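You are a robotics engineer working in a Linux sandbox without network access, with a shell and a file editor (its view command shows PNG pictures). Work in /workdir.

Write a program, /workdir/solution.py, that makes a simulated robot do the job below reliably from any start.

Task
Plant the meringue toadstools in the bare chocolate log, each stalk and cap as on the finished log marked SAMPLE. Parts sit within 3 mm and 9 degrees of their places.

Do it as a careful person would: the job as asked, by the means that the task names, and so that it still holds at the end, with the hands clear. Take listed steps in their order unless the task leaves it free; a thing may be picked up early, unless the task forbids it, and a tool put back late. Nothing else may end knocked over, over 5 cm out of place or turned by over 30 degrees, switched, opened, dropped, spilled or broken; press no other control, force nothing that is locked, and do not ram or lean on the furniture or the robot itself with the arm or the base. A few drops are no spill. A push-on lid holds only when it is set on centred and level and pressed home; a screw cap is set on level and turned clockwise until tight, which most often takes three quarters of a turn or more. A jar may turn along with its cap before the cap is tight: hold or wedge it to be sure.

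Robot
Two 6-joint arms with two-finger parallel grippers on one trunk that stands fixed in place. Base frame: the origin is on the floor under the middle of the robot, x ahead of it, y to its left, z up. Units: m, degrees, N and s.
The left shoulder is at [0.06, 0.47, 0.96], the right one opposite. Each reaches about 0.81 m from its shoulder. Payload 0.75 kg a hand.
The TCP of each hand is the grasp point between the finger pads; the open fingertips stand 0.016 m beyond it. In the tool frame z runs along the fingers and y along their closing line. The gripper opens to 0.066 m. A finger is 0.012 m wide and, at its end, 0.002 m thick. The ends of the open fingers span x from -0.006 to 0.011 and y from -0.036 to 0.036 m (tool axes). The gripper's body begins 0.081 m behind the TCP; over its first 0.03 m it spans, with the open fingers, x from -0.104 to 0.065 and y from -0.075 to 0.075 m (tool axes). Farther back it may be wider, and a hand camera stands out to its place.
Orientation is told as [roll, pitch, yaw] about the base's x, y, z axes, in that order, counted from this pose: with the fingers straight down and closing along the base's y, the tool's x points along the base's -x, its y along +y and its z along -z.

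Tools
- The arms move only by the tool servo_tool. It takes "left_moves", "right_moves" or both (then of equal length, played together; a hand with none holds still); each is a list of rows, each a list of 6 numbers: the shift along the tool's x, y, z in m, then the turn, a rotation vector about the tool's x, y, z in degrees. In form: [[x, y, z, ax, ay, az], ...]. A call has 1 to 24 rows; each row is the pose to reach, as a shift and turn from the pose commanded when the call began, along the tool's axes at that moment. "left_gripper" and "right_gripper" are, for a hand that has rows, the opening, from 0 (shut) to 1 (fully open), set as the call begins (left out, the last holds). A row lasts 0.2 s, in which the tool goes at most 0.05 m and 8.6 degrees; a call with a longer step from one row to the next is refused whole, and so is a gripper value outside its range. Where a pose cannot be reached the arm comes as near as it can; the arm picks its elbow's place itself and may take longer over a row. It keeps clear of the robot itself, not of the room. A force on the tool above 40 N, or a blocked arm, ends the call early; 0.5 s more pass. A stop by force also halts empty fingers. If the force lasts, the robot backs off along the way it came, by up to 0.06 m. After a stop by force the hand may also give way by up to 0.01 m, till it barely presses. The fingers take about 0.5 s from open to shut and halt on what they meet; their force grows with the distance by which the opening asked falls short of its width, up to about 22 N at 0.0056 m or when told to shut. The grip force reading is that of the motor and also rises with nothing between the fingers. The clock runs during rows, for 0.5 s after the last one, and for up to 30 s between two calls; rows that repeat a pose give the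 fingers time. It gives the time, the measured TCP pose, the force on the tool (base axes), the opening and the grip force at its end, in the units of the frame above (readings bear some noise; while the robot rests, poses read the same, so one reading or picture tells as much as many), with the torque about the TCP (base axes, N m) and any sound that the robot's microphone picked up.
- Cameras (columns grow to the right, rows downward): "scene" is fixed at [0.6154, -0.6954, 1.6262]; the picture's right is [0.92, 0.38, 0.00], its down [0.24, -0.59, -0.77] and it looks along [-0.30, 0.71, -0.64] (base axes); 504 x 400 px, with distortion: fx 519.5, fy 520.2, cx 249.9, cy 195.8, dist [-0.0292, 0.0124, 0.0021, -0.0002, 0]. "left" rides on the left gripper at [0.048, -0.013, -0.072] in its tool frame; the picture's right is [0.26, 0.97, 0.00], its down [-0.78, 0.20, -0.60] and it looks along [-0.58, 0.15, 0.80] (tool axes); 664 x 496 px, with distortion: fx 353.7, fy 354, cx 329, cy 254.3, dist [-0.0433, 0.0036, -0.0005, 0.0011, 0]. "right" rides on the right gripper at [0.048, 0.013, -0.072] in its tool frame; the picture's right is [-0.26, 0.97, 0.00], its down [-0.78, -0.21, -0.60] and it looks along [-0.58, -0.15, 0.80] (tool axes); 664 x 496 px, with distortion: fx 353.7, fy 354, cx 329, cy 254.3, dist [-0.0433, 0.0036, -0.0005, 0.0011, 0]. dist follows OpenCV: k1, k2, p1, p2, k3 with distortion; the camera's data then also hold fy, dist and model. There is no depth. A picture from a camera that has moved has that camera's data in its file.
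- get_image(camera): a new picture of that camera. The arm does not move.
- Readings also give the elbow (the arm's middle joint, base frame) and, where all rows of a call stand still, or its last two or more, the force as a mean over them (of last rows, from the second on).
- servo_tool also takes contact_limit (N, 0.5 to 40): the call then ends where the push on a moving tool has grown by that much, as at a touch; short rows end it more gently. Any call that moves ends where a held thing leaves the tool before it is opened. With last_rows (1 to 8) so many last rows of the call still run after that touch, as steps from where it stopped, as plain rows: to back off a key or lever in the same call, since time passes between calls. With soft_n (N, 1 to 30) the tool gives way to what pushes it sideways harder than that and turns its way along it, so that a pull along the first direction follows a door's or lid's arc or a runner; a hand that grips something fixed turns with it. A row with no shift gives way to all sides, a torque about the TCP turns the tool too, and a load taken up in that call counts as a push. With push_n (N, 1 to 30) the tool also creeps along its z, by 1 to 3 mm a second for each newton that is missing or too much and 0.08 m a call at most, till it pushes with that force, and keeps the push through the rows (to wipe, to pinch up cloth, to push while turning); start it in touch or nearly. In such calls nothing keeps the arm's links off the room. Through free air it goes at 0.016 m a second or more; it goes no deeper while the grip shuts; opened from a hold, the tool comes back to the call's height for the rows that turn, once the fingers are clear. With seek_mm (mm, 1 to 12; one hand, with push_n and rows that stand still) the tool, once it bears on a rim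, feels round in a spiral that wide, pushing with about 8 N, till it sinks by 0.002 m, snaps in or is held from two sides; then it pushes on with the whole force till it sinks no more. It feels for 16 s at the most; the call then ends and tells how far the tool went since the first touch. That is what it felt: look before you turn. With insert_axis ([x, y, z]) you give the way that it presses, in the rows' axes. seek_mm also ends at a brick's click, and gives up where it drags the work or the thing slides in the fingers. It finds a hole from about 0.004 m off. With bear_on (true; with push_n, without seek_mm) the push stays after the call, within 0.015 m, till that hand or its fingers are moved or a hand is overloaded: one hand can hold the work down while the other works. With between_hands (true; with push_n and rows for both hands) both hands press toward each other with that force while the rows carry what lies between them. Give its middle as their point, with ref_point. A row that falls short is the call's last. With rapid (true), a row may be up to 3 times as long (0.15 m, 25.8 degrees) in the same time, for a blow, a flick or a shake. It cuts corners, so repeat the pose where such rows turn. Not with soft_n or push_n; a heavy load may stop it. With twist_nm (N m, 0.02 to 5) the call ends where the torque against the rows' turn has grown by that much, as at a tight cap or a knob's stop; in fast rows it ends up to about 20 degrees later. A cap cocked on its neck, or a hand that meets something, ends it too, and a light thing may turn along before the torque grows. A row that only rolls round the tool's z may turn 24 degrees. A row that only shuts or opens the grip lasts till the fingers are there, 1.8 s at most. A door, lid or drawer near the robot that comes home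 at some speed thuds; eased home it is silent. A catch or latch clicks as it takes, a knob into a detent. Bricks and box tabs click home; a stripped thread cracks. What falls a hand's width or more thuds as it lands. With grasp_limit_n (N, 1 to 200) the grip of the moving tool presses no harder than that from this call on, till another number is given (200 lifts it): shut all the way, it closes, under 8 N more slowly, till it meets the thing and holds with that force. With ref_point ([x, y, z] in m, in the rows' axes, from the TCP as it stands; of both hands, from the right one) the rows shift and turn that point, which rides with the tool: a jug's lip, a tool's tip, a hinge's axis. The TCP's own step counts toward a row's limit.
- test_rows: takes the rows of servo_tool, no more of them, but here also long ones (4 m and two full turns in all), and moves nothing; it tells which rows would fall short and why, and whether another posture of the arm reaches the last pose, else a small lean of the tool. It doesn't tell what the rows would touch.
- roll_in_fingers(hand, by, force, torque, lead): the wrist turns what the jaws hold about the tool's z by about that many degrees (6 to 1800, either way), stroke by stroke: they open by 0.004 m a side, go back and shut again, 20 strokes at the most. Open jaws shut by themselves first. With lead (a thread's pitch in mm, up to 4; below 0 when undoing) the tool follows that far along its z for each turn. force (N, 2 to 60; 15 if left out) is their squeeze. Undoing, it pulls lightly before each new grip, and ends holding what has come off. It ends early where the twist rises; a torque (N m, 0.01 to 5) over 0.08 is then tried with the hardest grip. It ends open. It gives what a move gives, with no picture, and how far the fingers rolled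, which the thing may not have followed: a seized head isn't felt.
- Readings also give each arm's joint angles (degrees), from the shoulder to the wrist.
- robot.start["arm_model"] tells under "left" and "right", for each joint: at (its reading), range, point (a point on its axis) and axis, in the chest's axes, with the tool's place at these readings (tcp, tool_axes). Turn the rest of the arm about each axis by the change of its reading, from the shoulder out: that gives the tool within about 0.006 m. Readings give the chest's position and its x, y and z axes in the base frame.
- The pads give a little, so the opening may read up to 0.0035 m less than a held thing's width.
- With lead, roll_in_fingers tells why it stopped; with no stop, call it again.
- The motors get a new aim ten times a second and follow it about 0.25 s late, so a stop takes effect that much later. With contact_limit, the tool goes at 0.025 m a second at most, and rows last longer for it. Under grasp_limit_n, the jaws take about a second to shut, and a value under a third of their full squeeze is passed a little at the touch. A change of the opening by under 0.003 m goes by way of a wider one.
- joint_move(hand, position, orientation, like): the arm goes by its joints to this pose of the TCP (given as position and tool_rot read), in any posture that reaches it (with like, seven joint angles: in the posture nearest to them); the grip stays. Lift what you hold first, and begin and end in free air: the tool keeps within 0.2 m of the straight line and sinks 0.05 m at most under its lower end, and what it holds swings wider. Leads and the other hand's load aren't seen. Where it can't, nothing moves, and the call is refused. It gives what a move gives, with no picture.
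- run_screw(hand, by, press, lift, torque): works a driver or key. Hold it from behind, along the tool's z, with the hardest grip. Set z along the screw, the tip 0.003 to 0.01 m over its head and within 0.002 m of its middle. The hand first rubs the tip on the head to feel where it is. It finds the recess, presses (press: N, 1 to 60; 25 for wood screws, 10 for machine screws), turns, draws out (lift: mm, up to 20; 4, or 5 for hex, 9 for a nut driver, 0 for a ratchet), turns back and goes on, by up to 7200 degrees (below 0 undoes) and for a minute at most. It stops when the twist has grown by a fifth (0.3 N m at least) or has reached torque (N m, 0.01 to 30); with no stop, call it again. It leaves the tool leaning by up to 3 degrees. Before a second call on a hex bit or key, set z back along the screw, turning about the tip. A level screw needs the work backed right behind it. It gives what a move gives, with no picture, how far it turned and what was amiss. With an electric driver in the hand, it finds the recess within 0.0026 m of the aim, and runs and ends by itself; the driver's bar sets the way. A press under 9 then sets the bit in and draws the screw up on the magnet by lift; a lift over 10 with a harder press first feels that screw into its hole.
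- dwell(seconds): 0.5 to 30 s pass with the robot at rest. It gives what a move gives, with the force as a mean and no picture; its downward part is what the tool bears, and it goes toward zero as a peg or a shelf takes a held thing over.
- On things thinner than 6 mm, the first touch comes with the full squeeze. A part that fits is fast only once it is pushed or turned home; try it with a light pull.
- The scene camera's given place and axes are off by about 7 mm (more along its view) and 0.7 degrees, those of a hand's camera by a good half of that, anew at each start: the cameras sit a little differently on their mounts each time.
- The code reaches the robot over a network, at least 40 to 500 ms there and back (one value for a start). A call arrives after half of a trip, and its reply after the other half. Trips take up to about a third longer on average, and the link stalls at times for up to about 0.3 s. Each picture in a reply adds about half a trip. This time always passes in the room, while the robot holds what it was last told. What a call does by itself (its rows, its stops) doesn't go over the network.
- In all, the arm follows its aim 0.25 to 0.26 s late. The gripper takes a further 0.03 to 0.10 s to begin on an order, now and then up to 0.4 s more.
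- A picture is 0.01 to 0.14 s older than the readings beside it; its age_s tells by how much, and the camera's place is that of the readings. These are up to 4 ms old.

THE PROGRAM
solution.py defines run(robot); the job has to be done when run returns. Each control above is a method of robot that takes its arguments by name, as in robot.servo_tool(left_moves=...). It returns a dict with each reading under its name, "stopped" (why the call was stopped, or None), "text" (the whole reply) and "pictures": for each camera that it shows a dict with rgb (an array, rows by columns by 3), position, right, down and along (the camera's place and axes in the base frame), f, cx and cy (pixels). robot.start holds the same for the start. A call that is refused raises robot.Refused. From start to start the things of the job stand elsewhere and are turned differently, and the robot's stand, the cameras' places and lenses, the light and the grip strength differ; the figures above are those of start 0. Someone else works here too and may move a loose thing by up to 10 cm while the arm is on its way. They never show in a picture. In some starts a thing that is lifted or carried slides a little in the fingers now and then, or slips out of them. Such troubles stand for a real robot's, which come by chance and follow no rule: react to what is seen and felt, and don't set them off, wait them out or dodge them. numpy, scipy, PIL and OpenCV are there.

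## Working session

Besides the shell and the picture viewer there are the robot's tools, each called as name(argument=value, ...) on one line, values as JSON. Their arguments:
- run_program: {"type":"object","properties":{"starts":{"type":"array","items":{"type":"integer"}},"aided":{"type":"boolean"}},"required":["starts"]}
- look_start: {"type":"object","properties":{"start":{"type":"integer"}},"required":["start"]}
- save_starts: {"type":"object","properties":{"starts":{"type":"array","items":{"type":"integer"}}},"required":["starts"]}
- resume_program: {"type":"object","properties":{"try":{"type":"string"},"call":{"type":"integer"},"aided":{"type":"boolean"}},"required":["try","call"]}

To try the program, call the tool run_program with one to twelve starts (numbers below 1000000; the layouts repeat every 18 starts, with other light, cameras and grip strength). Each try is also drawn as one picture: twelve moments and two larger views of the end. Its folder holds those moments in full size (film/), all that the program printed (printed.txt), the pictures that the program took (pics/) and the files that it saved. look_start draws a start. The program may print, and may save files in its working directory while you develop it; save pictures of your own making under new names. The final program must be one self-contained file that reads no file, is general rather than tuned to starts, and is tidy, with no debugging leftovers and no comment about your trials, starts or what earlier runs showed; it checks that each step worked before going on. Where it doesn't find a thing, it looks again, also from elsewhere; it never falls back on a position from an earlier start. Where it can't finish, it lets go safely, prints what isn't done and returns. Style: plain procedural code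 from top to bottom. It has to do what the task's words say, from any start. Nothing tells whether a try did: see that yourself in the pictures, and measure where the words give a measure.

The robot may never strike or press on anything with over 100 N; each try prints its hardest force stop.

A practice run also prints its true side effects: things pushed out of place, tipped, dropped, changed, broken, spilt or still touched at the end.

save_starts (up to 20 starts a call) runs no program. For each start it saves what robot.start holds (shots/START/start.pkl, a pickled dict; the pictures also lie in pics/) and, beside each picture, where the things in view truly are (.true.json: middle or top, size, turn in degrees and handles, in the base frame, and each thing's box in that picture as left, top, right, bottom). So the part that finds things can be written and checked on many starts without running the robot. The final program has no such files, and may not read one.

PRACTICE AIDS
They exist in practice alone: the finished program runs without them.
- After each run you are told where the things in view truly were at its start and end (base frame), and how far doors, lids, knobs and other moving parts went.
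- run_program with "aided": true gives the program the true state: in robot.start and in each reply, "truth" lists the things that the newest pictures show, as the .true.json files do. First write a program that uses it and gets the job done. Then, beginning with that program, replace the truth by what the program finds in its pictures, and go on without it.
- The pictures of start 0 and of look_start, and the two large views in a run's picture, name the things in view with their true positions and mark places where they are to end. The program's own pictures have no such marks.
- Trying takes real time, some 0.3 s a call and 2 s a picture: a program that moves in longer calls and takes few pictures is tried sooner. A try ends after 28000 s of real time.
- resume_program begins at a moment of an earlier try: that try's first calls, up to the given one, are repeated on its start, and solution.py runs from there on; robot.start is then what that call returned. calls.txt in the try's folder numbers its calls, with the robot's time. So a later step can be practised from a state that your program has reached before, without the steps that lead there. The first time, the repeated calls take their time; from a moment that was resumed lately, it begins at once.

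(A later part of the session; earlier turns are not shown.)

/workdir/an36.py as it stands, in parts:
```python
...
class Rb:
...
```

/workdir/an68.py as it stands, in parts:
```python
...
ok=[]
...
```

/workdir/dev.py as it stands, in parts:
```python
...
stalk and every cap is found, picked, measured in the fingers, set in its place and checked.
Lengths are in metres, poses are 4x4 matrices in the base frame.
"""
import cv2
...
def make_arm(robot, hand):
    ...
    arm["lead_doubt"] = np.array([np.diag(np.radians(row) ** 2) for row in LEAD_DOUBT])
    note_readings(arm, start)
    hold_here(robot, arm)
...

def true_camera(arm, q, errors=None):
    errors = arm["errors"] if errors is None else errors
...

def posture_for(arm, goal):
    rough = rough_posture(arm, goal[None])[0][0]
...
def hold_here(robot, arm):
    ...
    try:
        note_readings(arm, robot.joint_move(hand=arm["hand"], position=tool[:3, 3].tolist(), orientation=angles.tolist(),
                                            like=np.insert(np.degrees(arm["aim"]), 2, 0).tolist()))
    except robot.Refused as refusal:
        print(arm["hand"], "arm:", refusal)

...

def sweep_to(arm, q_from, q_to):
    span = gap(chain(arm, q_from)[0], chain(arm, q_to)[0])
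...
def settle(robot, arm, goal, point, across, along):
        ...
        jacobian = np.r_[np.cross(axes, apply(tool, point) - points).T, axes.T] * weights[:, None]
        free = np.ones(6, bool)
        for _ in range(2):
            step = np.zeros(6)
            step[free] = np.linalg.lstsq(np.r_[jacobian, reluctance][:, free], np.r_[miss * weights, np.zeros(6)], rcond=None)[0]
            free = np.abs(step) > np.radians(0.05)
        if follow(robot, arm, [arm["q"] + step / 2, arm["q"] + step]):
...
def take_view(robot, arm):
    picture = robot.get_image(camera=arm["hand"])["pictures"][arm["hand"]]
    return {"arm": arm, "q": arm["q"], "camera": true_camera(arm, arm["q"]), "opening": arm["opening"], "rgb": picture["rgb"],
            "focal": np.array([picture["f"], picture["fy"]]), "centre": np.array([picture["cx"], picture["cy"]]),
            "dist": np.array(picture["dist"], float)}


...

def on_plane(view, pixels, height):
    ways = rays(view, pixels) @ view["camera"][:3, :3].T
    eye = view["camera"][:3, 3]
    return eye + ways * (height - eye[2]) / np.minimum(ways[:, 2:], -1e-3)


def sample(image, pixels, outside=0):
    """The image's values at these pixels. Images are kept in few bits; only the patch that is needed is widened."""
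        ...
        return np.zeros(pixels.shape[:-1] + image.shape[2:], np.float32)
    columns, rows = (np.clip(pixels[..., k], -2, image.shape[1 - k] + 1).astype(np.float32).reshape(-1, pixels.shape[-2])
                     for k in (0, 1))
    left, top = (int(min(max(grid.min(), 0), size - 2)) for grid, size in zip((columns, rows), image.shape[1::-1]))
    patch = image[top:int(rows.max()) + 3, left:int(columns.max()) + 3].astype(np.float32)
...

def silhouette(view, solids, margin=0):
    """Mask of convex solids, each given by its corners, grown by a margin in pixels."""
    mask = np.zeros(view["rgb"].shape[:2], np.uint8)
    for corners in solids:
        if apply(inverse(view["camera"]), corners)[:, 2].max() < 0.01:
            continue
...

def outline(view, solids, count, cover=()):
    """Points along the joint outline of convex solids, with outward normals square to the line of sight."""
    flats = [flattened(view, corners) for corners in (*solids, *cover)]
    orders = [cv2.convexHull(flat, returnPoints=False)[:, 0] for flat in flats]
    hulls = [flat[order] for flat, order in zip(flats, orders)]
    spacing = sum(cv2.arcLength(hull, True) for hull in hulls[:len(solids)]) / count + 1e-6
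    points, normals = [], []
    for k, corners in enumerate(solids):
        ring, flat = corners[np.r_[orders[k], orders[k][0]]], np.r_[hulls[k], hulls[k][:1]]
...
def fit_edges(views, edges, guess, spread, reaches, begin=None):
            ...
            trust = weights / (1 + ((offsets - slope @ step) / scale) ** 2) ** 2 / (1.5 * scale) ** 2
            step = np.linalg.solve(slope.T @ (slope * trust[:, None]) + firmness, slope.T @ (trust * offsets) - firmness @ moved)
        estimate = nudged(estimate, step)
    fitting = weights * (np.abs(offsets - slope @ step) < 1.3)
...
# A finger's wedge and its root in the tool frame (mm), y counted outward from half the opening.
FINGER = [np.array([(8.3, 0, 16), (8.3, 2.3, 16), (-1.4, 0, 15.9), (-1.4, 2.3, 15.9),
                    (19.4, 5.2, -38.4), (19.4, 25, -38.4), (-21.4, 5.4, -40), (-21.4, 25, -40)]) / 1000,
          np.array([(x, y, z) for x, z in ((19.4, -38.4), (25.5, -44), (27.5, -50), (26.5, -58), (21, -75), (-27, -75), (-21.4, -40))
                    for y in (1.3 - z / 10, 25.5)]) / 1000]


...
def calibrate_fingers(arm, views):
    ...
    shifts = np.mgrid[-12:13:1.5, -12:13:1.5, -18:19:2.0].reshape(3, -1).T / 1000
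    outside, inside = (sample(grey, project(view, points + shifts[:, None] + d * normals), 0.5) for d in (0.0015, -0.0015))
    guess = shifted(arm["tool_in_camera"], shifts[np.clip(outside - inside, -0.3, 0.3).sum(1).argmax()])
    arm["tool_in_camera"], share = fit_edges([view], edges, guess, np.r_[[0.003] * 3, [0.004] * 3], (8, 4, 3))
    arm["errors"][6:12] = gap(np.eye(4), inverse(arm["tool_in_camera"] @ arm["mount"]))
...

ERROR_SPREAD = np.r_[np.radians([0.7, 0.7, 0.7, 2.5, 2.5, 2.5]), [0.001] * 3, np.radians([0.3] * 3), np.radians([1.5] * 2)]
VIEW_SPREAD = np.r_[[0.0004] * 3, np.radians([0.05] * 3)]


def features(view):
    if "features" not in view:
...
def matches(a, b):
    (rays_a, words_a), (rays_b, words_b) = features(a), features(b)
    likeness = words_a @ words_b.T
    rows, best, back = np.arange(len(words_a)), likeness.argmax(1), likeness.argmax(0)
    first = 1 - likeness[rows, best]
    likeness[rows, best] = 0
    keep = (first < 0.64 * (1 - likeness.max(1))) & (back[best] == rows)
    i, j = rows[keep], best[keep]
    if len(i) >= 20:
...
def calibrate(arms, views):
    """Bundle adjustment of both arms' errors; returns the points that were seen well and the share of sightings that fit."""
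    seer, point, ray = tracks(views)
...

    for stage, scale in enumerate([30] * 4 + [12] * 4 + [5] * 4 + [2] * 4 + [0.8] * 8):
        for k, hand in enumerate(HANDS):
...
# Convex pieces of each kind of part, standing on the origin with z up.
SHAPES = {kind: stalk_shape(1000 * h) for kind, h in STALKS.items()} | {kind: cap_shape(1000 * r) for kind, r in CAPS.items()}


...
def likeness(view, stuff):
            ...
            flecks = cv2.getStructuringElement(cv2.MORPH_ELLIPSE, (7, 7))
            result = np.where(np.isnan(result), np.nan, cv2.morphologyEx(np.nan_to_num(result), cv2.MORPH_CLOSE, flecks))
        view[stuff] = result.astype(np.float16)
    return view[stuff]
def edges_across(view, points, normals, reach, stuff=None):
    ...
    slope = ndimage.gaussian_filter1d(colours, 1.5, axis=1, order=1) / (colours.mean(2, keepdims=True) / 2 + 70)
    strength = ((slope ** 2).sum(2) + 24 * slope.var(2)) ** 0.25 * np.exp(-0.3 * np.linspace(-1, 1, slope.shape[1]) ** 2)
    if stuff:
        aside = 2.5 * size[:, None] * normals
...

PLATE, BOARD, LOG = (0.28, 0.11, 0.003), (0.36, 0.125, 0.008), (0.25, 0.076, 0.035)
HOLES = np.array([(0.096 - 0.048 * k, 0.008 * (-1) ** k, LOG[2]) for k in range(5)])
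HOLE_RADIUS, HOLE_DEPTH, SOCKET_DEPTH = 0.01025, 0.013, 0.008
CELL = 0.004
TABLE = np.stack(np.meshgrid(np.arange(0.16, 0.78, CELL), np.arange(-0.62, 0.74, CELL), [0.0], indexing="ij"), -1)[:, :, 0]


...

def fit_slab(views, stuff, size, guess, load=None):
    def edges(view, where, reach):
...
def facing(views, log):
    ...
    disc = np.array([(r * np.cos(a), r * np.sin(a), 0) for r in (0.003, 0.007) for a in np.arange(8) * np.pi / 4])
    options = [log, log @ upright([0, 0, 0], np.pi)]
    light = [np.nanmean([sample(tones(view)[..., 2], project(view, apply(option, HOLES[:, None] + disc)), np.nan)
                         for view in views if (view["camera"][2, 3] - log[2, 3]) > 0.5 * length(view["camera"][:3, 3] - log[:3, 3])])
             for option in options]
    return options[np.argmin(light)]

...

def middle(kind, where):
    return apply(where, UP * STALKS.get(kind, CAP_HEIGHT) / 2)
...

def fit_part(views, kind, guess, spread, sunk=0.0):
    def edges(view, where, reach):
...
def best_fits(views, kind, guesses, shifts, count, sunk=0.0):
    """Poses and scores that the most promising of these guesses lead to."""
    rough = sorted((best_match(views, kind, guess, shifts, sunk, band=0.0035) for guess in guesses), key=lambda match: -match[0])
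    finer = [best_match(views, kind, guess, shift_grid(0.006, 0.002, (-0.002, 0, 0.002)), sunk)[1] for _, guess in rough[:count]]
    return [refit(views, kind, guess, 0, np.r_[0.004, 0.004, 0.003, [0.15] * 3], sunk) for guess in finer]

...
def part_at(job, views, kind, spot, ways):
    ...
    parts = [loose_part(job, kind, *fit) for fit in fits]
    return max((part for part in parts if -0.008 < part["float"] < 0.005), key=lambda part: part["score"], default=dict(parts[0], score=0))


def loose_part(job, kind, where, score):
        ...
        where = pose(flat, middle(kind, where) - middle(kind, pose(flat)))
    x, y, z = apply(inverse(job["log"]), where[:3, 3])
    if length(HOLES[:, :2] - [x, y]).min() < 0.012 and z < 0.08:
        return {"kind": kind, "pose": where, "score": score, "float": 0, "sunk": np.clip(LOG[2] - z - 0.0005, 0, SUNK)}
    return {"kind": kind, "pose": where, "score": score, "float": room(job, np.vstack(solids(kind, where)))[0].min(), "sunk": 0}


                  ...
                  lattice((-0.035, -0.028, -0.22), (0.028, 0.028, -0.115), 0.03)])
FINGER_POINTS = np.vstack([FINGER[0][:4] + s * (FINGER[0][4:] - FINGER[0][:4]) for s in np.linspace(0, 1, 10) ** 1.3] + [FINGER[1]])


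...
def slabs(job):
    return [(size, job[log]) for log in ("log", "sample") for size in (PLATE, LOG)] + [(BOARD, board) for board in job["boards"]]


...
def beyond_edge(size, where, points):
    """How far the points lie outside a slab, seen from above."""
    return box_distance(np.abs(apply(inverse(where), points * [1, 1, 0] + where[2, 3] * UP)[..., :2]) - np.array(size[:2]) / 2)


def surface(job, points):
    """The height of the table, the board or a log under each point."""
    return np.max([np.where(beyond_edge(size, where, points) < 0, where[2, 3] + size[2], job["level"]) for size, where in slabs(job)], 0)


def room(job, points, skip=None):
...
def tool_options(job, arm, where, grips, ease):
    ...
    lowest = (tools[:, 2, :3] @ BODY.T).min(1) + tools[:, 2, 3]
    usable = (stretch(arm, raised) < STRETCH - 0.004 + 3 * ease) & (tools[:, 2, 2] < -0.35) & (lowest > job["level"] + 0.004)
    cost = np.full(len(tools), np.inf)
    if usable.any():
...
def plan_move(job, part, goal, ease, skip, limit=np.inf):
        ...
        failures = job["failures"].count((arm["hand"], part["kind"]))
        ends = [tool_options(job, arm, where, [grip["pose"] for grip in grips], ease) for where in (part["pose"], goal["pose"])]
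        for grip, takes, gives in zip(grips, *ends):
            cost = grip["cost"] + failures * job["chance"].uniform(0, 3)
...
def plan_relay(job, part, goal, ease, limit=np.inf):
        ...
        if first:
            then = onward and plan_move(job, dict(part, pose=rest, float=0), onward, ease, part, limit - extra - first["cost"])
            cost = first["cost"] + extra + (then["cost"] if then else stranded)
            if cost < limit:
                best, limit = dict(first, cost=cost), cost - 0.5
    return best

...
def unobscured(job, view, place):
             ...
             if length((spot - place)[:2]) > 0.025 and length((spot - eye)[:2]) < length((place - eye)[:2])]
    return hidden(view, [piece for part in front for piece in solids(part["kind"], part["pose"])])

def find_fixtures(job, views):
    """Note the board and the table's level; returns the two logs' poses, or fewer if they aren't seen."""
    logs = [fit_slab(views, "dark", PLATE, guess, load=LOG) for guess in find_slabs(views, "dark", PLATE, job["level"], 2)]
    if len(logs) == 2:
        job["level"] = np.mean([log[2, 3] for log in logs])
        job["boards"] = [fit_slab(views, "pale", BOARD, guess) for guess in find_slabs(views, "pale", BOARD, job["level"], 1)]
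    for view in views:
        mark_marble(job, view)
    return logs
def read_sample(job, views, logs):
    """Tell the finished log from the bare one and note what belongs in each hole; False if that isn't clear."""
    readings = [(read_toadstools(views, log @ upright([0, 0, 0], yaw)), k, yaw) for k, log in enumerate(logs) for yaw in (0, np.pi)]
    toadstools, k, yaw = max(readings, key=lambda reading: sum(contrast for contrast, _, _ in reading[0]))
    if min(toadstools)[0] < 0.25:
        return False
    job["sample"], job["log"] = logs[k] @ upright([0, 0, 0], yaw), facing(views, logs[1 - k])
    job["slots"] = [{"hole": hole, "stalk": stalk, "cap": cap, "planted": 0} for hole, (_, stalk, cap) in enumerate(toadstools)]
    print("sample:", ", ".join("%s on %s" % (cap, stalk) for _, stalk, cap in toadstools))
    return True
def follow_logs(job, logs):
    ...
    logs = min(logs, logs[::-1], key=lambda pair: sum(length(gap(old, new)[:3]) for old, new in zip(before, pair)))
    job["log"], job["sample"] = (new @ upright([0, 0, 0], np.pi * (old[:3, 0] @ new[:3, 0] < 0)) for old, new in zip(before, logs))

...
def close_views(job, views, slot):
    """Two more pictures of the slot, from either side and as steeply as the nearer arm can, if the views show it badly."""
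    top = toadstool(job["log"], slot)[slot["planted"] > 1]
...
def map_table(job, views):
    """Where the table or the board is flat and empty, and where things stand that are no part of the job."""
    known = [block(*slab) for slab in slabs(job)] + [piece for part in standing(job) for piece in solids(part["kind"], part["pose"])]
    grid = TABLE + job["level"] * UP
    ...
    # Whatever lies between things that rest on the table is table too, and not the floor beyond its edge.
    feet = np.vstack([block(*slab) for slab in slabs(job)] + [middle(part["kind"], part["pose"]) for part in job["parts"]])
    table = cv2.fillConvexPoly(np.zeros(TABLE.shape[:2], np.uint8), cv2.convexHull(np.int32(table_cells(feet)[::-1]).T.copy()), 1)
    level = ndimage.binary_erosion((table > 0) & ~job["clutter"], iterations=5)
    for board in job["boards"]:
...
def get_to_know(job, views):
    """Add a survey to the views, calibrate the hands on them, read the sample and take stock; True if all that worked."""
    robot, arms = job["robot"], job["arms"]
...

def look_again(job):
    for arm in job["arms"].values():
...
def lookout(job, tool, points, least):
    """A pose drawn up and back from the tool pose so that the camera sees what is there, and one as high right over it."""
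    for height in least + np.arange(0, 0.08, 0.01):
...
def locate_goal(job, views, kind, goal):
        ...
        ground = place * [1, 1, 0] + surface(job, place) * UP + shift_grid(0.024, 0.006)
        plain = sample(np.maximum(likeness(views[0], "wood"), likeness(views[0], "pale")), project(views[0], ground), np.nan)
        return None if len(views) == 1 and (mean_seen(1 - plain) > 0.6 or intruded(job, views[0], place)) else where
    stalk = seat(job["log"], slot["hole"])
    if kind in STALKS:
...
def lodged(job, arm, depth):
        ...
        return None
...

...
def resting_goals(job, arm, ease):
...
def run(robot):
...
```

```bash
cd /workdir; cp dev.py dev028.py; cat > tidy1.py <<'E'
def sub(p,old,new):
    p='parts/'+p+'.py'; s=open(p).read(); assert s.count(old)==1,(p,old,s.count(old)); open(p,'w').write(s.replace(old,new))
def doc(p,name,text):
    p='parts/'+p+'.py'; s=open(p).read(); i=s.index('def %s('%name); j=s.index(':\n',i)+2
    line='    """%s"""\n'%text; assert len(line)<=121,name; open(p,'w').write(s[:j]+line+s[j:])

sub('10_base','''Lengths are in metres, poses are 4x4 matrices in the base frame.
''','''Lengths are in metres, poses are 4x4 matrices in the base frame, q stands for an arm's six motor angles.

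The records that are passed around are plain dicts:
  job   all that is known: arms, level (the table's height), boards, log, sample, slots, parts, and
        'sure', which turns False when the table has to be surveyed again
  slot  a hole of the bare log: which stalk and cap belong there, and how many of the two are planted
  part  a loose stalk or cap: its kind and pose
  view  a hand's picture with its camera's pose
  plan  one move: a part, the arm and grip for it, and its goal
''')
sub('20_arm','''    try:
        note_readings(arm, robot.joint_move(hand=arm["hand"], position=tool[:3, 3].tolist(), orientation=angles.tolist(),
                                            like=np.insert(np.degrees(arm["aim"]), 2, 0).tolist()))
''','''    try:
        reply = robot.joint_move(hand=arm["hand"], position=tool[:3, 3].tolist(), orientation=angles.tolist(),
                                 like=np.insert(np.degrees(arm["aim"]), 2, 0).tolist())
        note_readings(arm, reply)
''')
sub('20_arm','''        free = np.ones(6, bool)
        for _ in range(2):
            step = np.zeros(6)
            step[free] = np.linalg.lstsq(np.r_[jacobian, reluctance][:, free], np.r_[miss * weights, np.zeros(6)], rcond=None)[0]
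''','''        free, demand = np.ones(6, bool), np.r_[miss * weights, np.zeros(6)]
        for _ in range(2):
            step = np.zeros(6)
            step[free] = np.linalg.lstsq(np.r_[jacobian, reluctance][:, free], demand, rcond=None)[0]
''')
sub('30_cam','''    return {"arm": arm, "q": arm["q"], "camera": true_camera(arm, arm["q"]), "opening": arm["opening"], "rgb": picture["rgb"],
            "focal": np.array([picture["f"], picture["fy"]]), "centre": np.array([picture["cx"], picture["cy"]]),
            "dist": np.array(picture["dist"], float)}
''','''    return {"arm": arm, "q": arm["q"], "camera": true_camera(arm, arm["q"]), "opening": arm["opening"],
            "rgb": picture["rgb"], "focal": np.array([picture["f"], picture["fy"]]),
            "centre": np.array([picture["cx"], picture["cy"]]), "dist": np.array(picture["dist"], float)}
''')
sub('30_cam','''def on_plane(view, pixels, height):
    ways = rays(view, pixels) @ view["camera"][:3, :3].T
    eye = view["camera"][:3, 3]
    return eye + ways * (height - eye[2]) / np.minimum(ways[:, 2:], -1e-3)


''','')
sub('30_cam','''    columns, rows = (np.clip(pixels[..., k], -2, image.shape[1 - k] + 1).astype(np.float32).reshape(-1, pixels.shape[-2])
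                     for k in (0, 1))
''','''    lines = pixels.reshape(-1, *pixels.shape[-2:])
    columns, rows = (np.clip(lines[..., k], -2, image.shape[1 - k] + 1).astype(np.float32) for k in (0, 1))
''')
sub('35_finger','def silhouette(view, solids, margin=0):','def silhouette(view, pieces, margin=0):')
sub('35_finger','    for corners in solids:\n','    for corners in pieces:\n')
sub('35_finger','def outline(view, solids, count, cover=()):','def outline(view, pieces, count, cover=()):')
sub('35_finger','(*solids, *cover)','(*pieces, *cover)')
sub('35_finger','hulls[:len(solids)]','hulls[:len(pieces)]')
sub('35_finger','enumerate(solids)','enumerate(pieces)')
sub('35_finger','''            step = np.linalg.solve(slope.T @ (slope * trust[:, None]) + firmness, slope.T @ (trust * offsets) - firmness @ moved)
''','''            pull = slope.T @ (trust * offsets) - firmness @ moved
            step = np.linalg.solve(slope.T @ (slope * trust[:, None]) + firmness, pull)
''')
sub('35_finger','''FINGER = [np.array([(8.3, 0, 16), (8.3, 2.3, 16), (-1.4, 0, 15.9), (-1.4, 2.3, 15.9),
                    (19.4, 5.2, -38.4), (19.4, 25, -38.4), (-21.4, 5.4, -40), (-21.4, 25, -40)]) / 1000,
          np.array([(x, y, z) for x, z in ((19.4, -38.4), (25.5, -44), (27.5, -50), (26.5, -58), (21, -75), (-27, -75), (-21.4, -40))
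                    for y in (1.3 - z / 10, 25.5)]) / 1000]
''','''WEDGE = [(8.3, 0, 16), (8.3, 2.3, 16), (-1.4, 0, 15.9), (-1.4, 2.3, 15.9),
         (19.4, 5.2, -38.4), (19.4, 25, -38.4), (-21.4, 5.4, -40), (-21.4, 25, -40)]
ROOT_PROFILE = [(19.4, -38.4), (25.5, -44), (27.5, -50), (26.5, -58), (21, -75), (-27, -75), (-21.4, -40)]
FINGER = [np.array(WEDGE) / 1000, np.array([(x, y, z) for x, z in ROOT_PROFILE for y in (1.3 - z / 10, 25.5)]) / 1000]
''')
sub('35_finger','''    outside, inside = (sample(grey, project(view, points + shifts[:, None] + d * normals), 0.5) for d in (0.0015, -0.0015))
''','''    outside, inside = (sample(grey, project(view, points + shifts[:, None] + d * normals), 0.5)
                       for d in (0.0015, -0.0015))
''')
sub('40_calib','''ERROR_SPREAD = np.r_[np.radians([0.7, 0.7, 0.7, 2.5, 2.5, 2.5]), [0.001] * 3, np.radians([0.3] * 3), np.radians([1.5] * 2)]
''','''# How large an arm's errors may be, and how far a single view may lie off the arm's model.
ERROR_SPREAD = np.r_[np.radians([0.7] * 3 + [2.5] * 3), [0.001] * 3, np.radians([0.3] * 3 + [1.5] * 2)]
''')
sub('40_calib','''"""Bundle adjustment of both arms' errors; returns the points that were seen well and the share of sightings that fit."""''','''"""Bundle adjustment of both arms' errors; returns the well-seen points and the share of sightings that fit."""''')
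sub('40_calib','for stage, scale in enumerate([30] * 4 + [12] * 4 + [5] * 4 + [2] * 4 + [0.8] * 8):','for scale in [30] * 4 + [12] * 4 + [5] * 4 + [2] * 4 + [0.8] * 8:')
sub('40_calib','''    likeness = words_a @ words_b.T
    rows, best, back = np.arange(len(words_a)), likeness.argmax(1), likeness.argmax(0)
    first = 1 - likeness[rows, best]
    likeness[rows, best] = 0
    keep = (first < 0.64 * (1 - likeness.max(1))) & (back[best] == rows)
''','''    agreement = words_a @ words_b.T
    rows, best, back = np.arange(len(words_a)), agreement.argmax(1), agreement.argmax(0)
    first = 1 - agreement[rows, best]
    agreement[rows, best] = 0
    keep = (first < 0.64 * (1 - agreement.max(1))) & (back[best] == rows)
''')
sub('42_shapes','''SHAPES = {kind: stalk_shape(1000 * h) for kind, h in STALKS.items()} | {kind: cap_shape(1000 * r) for kind, r in CAPS.items()}
''','''SHAPES = ({kind: stalk_shape(1000 * height) for kind, height in STALKS.items()}
          | {kind: cap_shape(1000 * radius) for kind, radius in CAPS.items()})
''')
sub('45_tones','''            result = np.where(np.isnan(result), np.nan, cv2.morphologyEx(np.nan_to_num(result), cv2.MORPH_CLOSE, flecks))
''','''            filled = cv2.morphologyEx(np.nan_to_num(result), cv2.MORPH_CLOSE, flecks)
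            result = np.where(np.isnan(result), np.nan, filled)
''')
sub('45_tones','''    strength = ((slope ** 2).sum(2) + 24 * slope.var(2)) ** 0.25 * np.exp(-0.3 * np.linspace(-1, 1, slope.shape[1]) ** 2)
''','''    nearness = np.exp(-0.3 * np.linspace(-1, 1, slope.shape[1]) ** 2)
    strength = ((slope ** 2).sum(2) + 24 * slope.var(2)) ** 0.25 * nearness
''')
sub('50_logs','''PLATE, BOARD, LOG = (0.28''','''# Sizes of the plate under each log, of the marble board, and of a log counted from the table.
PLATE, BOARD, LOG = (0.28''')
sub('50_logs','''CELL = 0.004
TABLE = np.stack(np.meshgrid(np.arange(0.16, 0.78, CELL), np.arange(-0.62, 0.74, CELL), [0.0], indexing="ij"), -1)[:, :, 0]
''','''
# A grid over all of the table that the hands can work on.
CELL = 0.004
TABLE = np.stack(np.meshgrid(np.arange(0.16, 0.78, CELL), np.arange(-0.62, 0.74, CELL), [0.0], indexing="ij"),
                 -1)[:, :, 0]
''')
sub('50_logs','''    light = [np.nanmean([sample(tones(view)[..., 2], project(view, apply(option, HOLES[:, None] + disc)), np.nan)
                         for view in views if (view["camera"][2, 3] - log[2, 3]) > 0.5 * length(view["camera"][:3, 3] - log[:3, 3])])
             for option in options]
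''','''    steep = [view for view in views if unit(view["camera"][:3, 3] - log[:3, 3])[2] > 0.5]
    light = [np.nanmean([sample(tones(view)[..., 2], project(view, apply(option, HOLES[:, None] + disc)), np.nan)
                         for view in steep]) for option in options]
''')
sub('55_parts','''    rough = sorted((best_match(views, kind, guess, shifts, sunk, band=0.0035) for guess in guesses), key=lambda match: -match[0])
    finer = [best_match(views, kind, guess, shift_grid(0.006, 0.002, (-0.002, 0, 0.002)), sunk)[1] for _, guess in rough[:count]]
''','''    rough = [best_match(views, kind, guess, shifts, sunk, band=0.0035) for guess in guesses]
    finer = [best_match(views, kind, guess, shift_grid(0.006, 0.002, (-0.002, 0, 0.002)), sunk)[1]
             for _, guess in sorted(rough, key=lambda match: -match[0])[:count]]
''')
sub('55_parts','''    return max((part for part in parts if -0.008 < part["float"] < 0.005), key=lambda part: part["score"], default=dict(parts[0], score=0))
''','''    grounded = [part for part in parts if -0.008 < part["float"] < 0.005]
    return max(grounded, key=lambda part: part["score"], default=dict(parts[0], score=0))
''')
sub('55_parts','''    x, y, z = apply(inverse(job["log"]), where[:3, 3])
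    if length(HOLES[:, :2] - [x, y]).min() < 0.012 and z < 0.08:
        return {"kind": kind, "pose": where, "score": score, "float": 0, "sunk": np.clip(LOG[2] - z - 0.0005, 0, SUNK)}
    return {"kind": kind, "pose": where, "score": score, "float": room(job, np.vstack(solids(kind, where)))[0].min(), "sunk": 0}
''','''    part = {"kind": kind, "pose": where, "score": score, "float": 0, "sunk": 0}
    x, y, z = apply(inverse(job["log"]), where[:3, 3])
    if length(HOLES[:, :2] - [x, y]).min() < 0.012 and z < 0.08:
        part["sunk"] = np.clip(LOG[2] - z - 0.0005, 0, SUNK)
    else:
        part["float"] = room(job, np.vstack(solids(kind, where)))[0].min()
    return part
''')
sub('55_parts','''def middle(kind, where):''','''def pieces_of(parts):
    return [piece for part in parts for piece in solids(part["kind"], part["pose"])]


def middle(kind, where):''')
sub('60_plan','''FINGER_POINTS = np.vstack([FINGER[0][:4] + s * (FINGER[0][4:] - FINGER[0][:4]) for s in np.linspace(0, 1, 10) ** 1.3] + [FINGER[1]])
''','''FINGER_POINTS = np.vstack([(1 - s) * FINGER[0][:4] + s * FINGER[0][4:] for s in np.linspace(0, 1, 10) ** 1.3]
                          + [FINGER[1]])
''')
sub('60_plan','''    return [(size, job[log]) for log in ("log", "sample") for size in (PLATE, LOG)] + [(BOARD, board) for board in job["boards"]]
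''','''    """Size and pose of both logs, their plates and the board."""
    logs = [(size, job[log]) for log in ("log", "sample") for size in (PLATE, LOG)]
    return logs + [(BOARD, board) for board in job["boards"]]
''')
sub('60_plan','''    return box_distance(np.abs(apply(inverse(where), points * [1, 1, 0] + where[2, 3] * UP)[..., :2]) - np.array(size[:2]) / 2)
''','''    local = apply(inverse(where), points * [1, 1, 0] + where[2, 3] * UP)
    return box_distance(np.abs(local[..., :2]) - np.array(size[:2]) / 2)
''')
sub('60_plan','''    return np.max([np.where(beyond_edge(size, where, points) < 0, where[2, 3] + size[2], job["level"]) for size, where in slabs(job)], 0)
''','''    return np.max([np.where(beyond_edge(size, where, points) < 0, where[2, 3] + size[2], job["level"])
                   for size, where in slabs(job)], 0)
''')
sub('60_plan','''    usable = (stretch(arm, raised) < STRETCH - 0.004 + 3 * ease) & (tools[:, 2, 2] < -0.35) & (lowest > job["level"] + 0.004)
''','''    reached = stretch(arm, raised) < STRETCH - 0.004 + 3 * ease
    usable = reached & (tools[:, 2, 2] < -0.35) & (lowest > job["level"] + 0.004)
''')
sub('60_plan','''        ends = [tool_options(job, arm, where, [grip["pose"] for grip in grips], ease) for where in (part["pose"], goal["pose"])]
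''','''        ends = [tool_options(job, arm, end["pose"], [grip["pose"] for grip in grips], ease) for end in (part, goal)]
''')
sub('60_plan','''            then = onward and plan_move(job, dict(part, pose=rest, float=0), onward, ease, part, limit - extra - first["cost"])
            cost = first["cost"] + extra + (then["cost"] if then else stranded)
''','''            cost = first["cost"] + extra
            then = onward and plan_move(job, dict(part, pose=rest, float=0), onward, ease, part, limit - cost)
            cost += then["cost"] if then else stranded
''')
sub('75_scene','''    return hidden(view, [piece for part in front for piece in solids(part["kind"], part["pose"])])''','''    return hidden(view, pieces_of(front))''')
sub('75_scene','''    logs = [fit_slab(views, "dark", PLATE, guess, load=LOG) for guess in find_slabs(views, "dark", PLATE, job["level"], 2)]
''','''    logs = [fit_slab(views, "dark", PLATE, guess, load=LOG)
            for guess in find_slabs(views, "dark", PLATE, job["level"], 2)]
''')
sub('75_scene','''        job["boards"] = [fit_slab(views, "pale", BOARD, guess) for guess in find_slabs(views, "pale", BOARD, job["level"], 1)]
''','''        job["boards"] = [fit_slab(views, "pale", BOARD, guess)
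                         for guess in find_slabs(views, "pale", BOARD, job["level"], 1)]
''')
sub('75_scene','''    readings = [(read_toadstools(views, log @ upright([0, 0, 0], yaw)), k, yaw) for k, log in enumerate(logs) for yaw in (0, np.pi)]
    toadstools, k, yaw = max(readings, key=lambda reading: sum(contrast for contrast, _, _ in reading[0]))
    if min(toadstools)[0] < 0.25:
        return False
    job["sample"], job["log"] = logs[k] @ upright([0, 0, 0], yaw), facing(views, logs[1 - k])
    job["slots"] = [{"hole": hole, "stalk": stalk, "cap": cap, "planted": 0} for hole, (_, stalk, cap) in enumerate(toadstools)]
''','''    readings = [(read_toadstools(views, finished), finished, bare)
                for log, bare in (logs, logs[::-1]) for finished in (log, log @ HALF_TURN)]
    toadstools, finished, bare = max(readings, key=lambda reading: sum(contrast for contrast, _, _ in reading[0]))
    if min(toadstools)[0] < 0.25:
        return False
    job["sample"], job["log"] = finished, facing(views, bare)
    job["slots"] = [{"hole": hole, "stalk": stalk, "cap": cap, "planted": 0}
                    for hole, (_, stalk, cap) in enumerate(toadstools)]
''')
sub('75_scene','''(new @ upright([0, 0, 0], np.pi * (old[:3, 0] @ new[:3, 0] < 0)) for old, new in zip(before, logs))''','''(new if old[:3, 0] @ new[:3, 0] > 0 else new @ HALF_TURN
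                                 for old, new in zip(before, logs))''')
sub('50_logs','options = [log, log @ upright([0, 0, 0], np.pi)]','options = [log, log @ HALF_TURN]')
sub('50_logs','HOLE_RADIUS, HOLE_DEPTH, SOCKET_DEPTH = 0.01025, 0.013, 0.008\n','HOLE_RADIUS, HOLE_DEPTH, SOCKET_DEPTH = 0.01025, 0.013, 0.008\nHALF_TURN = np.diag([-1.0, -1.0, 1.0, 1.0])\n')
sub('75_scene','"""Two more pictures of the slot, from either side and as steeply as the nearer arm can, if the views show it badly."""','"""If the views show the slot badly, two more from either side, as steep as the nearer arm can take them."""')
sub('75_scene','''[piece for part in standing(job) for piece in solids(part["kind"], part["pose"])]''','pieces_of(standing(job))')
sub('75_scene','''    feet = np.vstack([block(*slab) for slab in slabs(job)] + [middle(part["kind"], part["pose"]) for part in job["parts"]])
    table = cv2.fillConvexPoly(np.zeros(TABLE.shape[:2], np.uint8), cv2.convexHull(np.int32(table_cells(feet)[::-1]).T.copy()), 1)
''','''    feet = [block(*slab) for slab in slabs(job)] + [middle(part["kind"], part["pose"]) for part in job["parts"]]
    hull = cv2.convexHull(np.int32(table_cells(np.vstack(feet))[::-1]).T.copy())
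    table = cv2.fillConvexPoly(np.zeros(TABLE.shape[:2], np.uint8), hull, 1)
''')
sub('75_scene','"""Add a survey to the views, calibrate the hands on them, read the sample and take stock; True if all that worked."""','"""Add a survey to the views, calibrate the hands on them, read the sample and take stock; True if that worked."""')
sub('80_handle','"""A pose drawn up and back from the tool pose so that the camera sees what is there, and one as high right over it."""','"""A pose drawn up and back from the tool pose, so that the camera sees what is there, and one right over it."""')
sub('80_handle','''[piece for part in standing(job) for piece in solids(part["kind"], part["pose"])]''','pieces_of(standing(job))')
sub('80_handle','''        plain = sample(np.maximum(likeness(views[0], "wood"), likeness(views[0], "pale")), project(views[0], ground), np.nan)
        return None if len(views) == 1 and (mean_seen(1 - plain) > 0.6 or intruded(job, views[0], place)) else where
''','''        plain = np.maximum(likeness(views[0], "wood"), likeness(views[0], "pale"))
        covered = mean_seen(1 - sample(plain, project(views[0], ground), np.nan)) > 0.6
        return None if len(views) == 1 and (covered or intruded(job, views[0], place)) else where
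''')
sub('80_handle','''    buried = [apply(load["target"], np.minimum(SHAPES[load["kind"]][0], [1, 1, depth]))] if load["kind"] in STALKS else []
    held, score = in_hand(hidden(look(job, arm), buried), load, 0.12)
''','''    buried = apply(load["target"], np.minimum(SHAPES[load["kind"]][0], [1, 1, depth]))
    held, score = in_hand(hidden(look(job, arm), [buried] if load["kind"] in STALKS else []), load, 0.12)
''')
sub('80_handle','''    rests += [(5, resting(load["kind"], spot, way)) for spot in spots for way in attitudes((LYING,), 60) if load["kind"] in STALKS]
''','''    if load["kind"] in STALKS:
        rests += [(5, resting(load["kind"], spot, way)) for spot in spots for way in attitudes((LYING,), 60)]
''')
sub('90_main','''    if not wanted(job):
        print("all five toadstools are planted as on the sample" if job["sure"] else "not done: the last check of the log")
''','''    if not wanted(job):
        print("all toadstools are planted as on the sample" if job["sure"] else "not done: the last check of the log")
''')
doc('20_arm','true_camera',"Where the hand's camera truly is at these motor angles.")
doc('20_arm','posture_for',"Motor angles for a tool pose, within the joints' ranges.")
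doc('20_arm','stretch',"The distance from shoulder to wrist at a tool pose.")
doc('20_arm','note_readings',"Take over a reply's readings; the tool's pose tells the motor angles more finely than they are listed.")
doc('20_arm','sweep_to',"A path on which all joints turn together.")
doc('30_cam','project',"The pixels at which the view shows these points.")
doc('40_calib','features',"Rays and descriptors of the view's distinct spots.")
doc('40_calib','matches',"The indices of the features that two views share.")
doc('50_logs','block',"The corners of a box that stands on that pose.")
doc('50_logs','fit_slab',"A flat rectangle's pose from its outline, which a load of the given size may partly hide.")
doc('55_parts','fit_part',"The pose at which the part's outline lies on the pictures' edges, and the share of it that does.")
doc('70_survey','station',"A tool pose given as for the left hand.")
doc('75_scene','look_again',"Survey the table anew and take stock.")
doc('80_handle','glide',"Move along straight lines through these poses; returns why the arm stopped, if it did.")
doc('80_handle','slid',"Whether two poses of the held part differ by more than the pictures can be trusted.")
E
python tidy1.py && ./mk.sh && awk 'length>120 {print FILENAME":"FNR": "$0}' parts/*.py; python lint.py | head -5; python an68.py | head -1; cat > an69.py <<'E'
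"""replay a run with the present code; tells where it diverges"""
import sys,rec,dev,numpy as np,time
run='runs/'+sys.argv[1]; r=rec.Replay(run); worst=[0]
class Spy:
    start=r.start; Refused=r.Refused
    def __getattr__(s,n):
        def f(**kw):
            m,k,_=r.L[min(r.i,len(r.L)-1)]
            for key in kw:
                if key.endswith('_moves') and key in k:
                    d=np.abs((np.array(kw[key])[-1]-np.array(k[key])[-1])[:3]).max()*1000
                    if d>worst[0]+0.05: worst[0]=d; print('call',r.i,'differs by %.2f mm'%d)
            return getattr(r,n)(**kw)
        return f
try: dev.run(Spy())
except rec.End as e: print(e)
print('replayed',r.i,'of',len(r.L))
E
python an69.py 028_start46 & python an69.py 028_start48; wait
```

```text
unused top ['run'] dups []
no doc: ['turn', 'turn_of', 'pose', 'inverse', 'apply', 'shifted', 'length', 'unit', 'cross_matrix', 'true_tool', 'bearing', 'lead_terms', 'given_camera', 'take_view', 'distorted', 'flattened', 'finger_mask', 'stalk_shape', 'cap_shape', 'ramp', 'mean_seen', 'upright', 'rim_edges', 'pieces_of', 'middle', 'shift_grid', 'is_new', 'box_distance', 'lattice', 'hand_points', 'table_cells', 'cheapest', 'spot_goal', 'on_log', 'sweep', 'mark_marble', 'look', 'slot_views', 'set_opening', 'at_height', 'clearance', 'park', 'name_of', 'run']
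60 60
sample: yellow on tall, red on short, brown on tall, yellow on short, red on tall
all toadstools are planted as on the sample
replayed 339 of 339
sample: yellow on tall, red on short, brown on tall, yellow on short, red on tall
red cap: it slid in the fingers
all toadstools are planted as on the sample
replayed 347 of 347
```

```bash
cd /workdir; ls; cat solution.py; wc -l dev.py; ./mk.sh; python lint.py
```

```text
__pycache__
an1.py
an10.py
an11.py
an12.py
an13.py
an14.py
an15.py
an16.py
an17.py
an2.py
an20.py
an21.py
an22.py
an23.py
an24.py
an25.py
an26.py
an27.py
an28.py
an29.py
an3.py
an30.py
an31.py
an32.py
an33.py
an34.py
an35.py
an36.py
an37.py
an38.py
an39.py
an4.py
an40.py
an41.py
an42.py
an43.py
an44.py
an45.py
an46.py
an47.py
an48.py
an49.py
an5.py
an50.py
an51.py
an52.py
an6.py
an60.py
an61.py
an62.py
an63.py
an64.py
an65.py
an66.py
an67.py
an68.py
an69.py
an7.py
an8.py
an9.py
data.py
dev.py
dev014.py
dev018.py
dev019.py
dev020.py
dev022.py
dev023.py
dev028.py
drv.py
ev14.py
exp1.py
hist.py
kin.py
lg.py
lib0.py
lint.py
mk.sh
mont.py
parts
pics
plot.py
prof.py
pv.py
reach.py
rec.py
runs
sfm.py
shots
solution.py
start0
tidy1.py
truths.txt
v
vis0.py
import sys; sys.path.insert(0,'/workdir')
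import drv
def run(robot):
    drv.main(robot)
1937 dev.py
unused top ['run'] dups []
no doc: ['turn', 'turn_of', 'pose', 'inverse', 'apply', 'shifted', 'length', 'unit', 'cross_matrix', 'true_tool', 'bearing', 'lead_terms', 'given_camera', 'take_view', 'distorted', 'flattened', 'finger_mask', 'stalk_shape', 'cap_shape', 'ramp', 'mean_seen', 'upright', 'rim_edges', 'pieces_of', 'middle', 'shift_grid', 'is_new', 'box_distance', 'lattice', 'hand_points', 'table_cells', 'cheapest', 'spot_goal', 'on_log', 'sweep', 'mark_marble', 'look', 'slot_views', 'set_opening', 'at_height', 'clearance', 'park', 'name_of', 'run']
```

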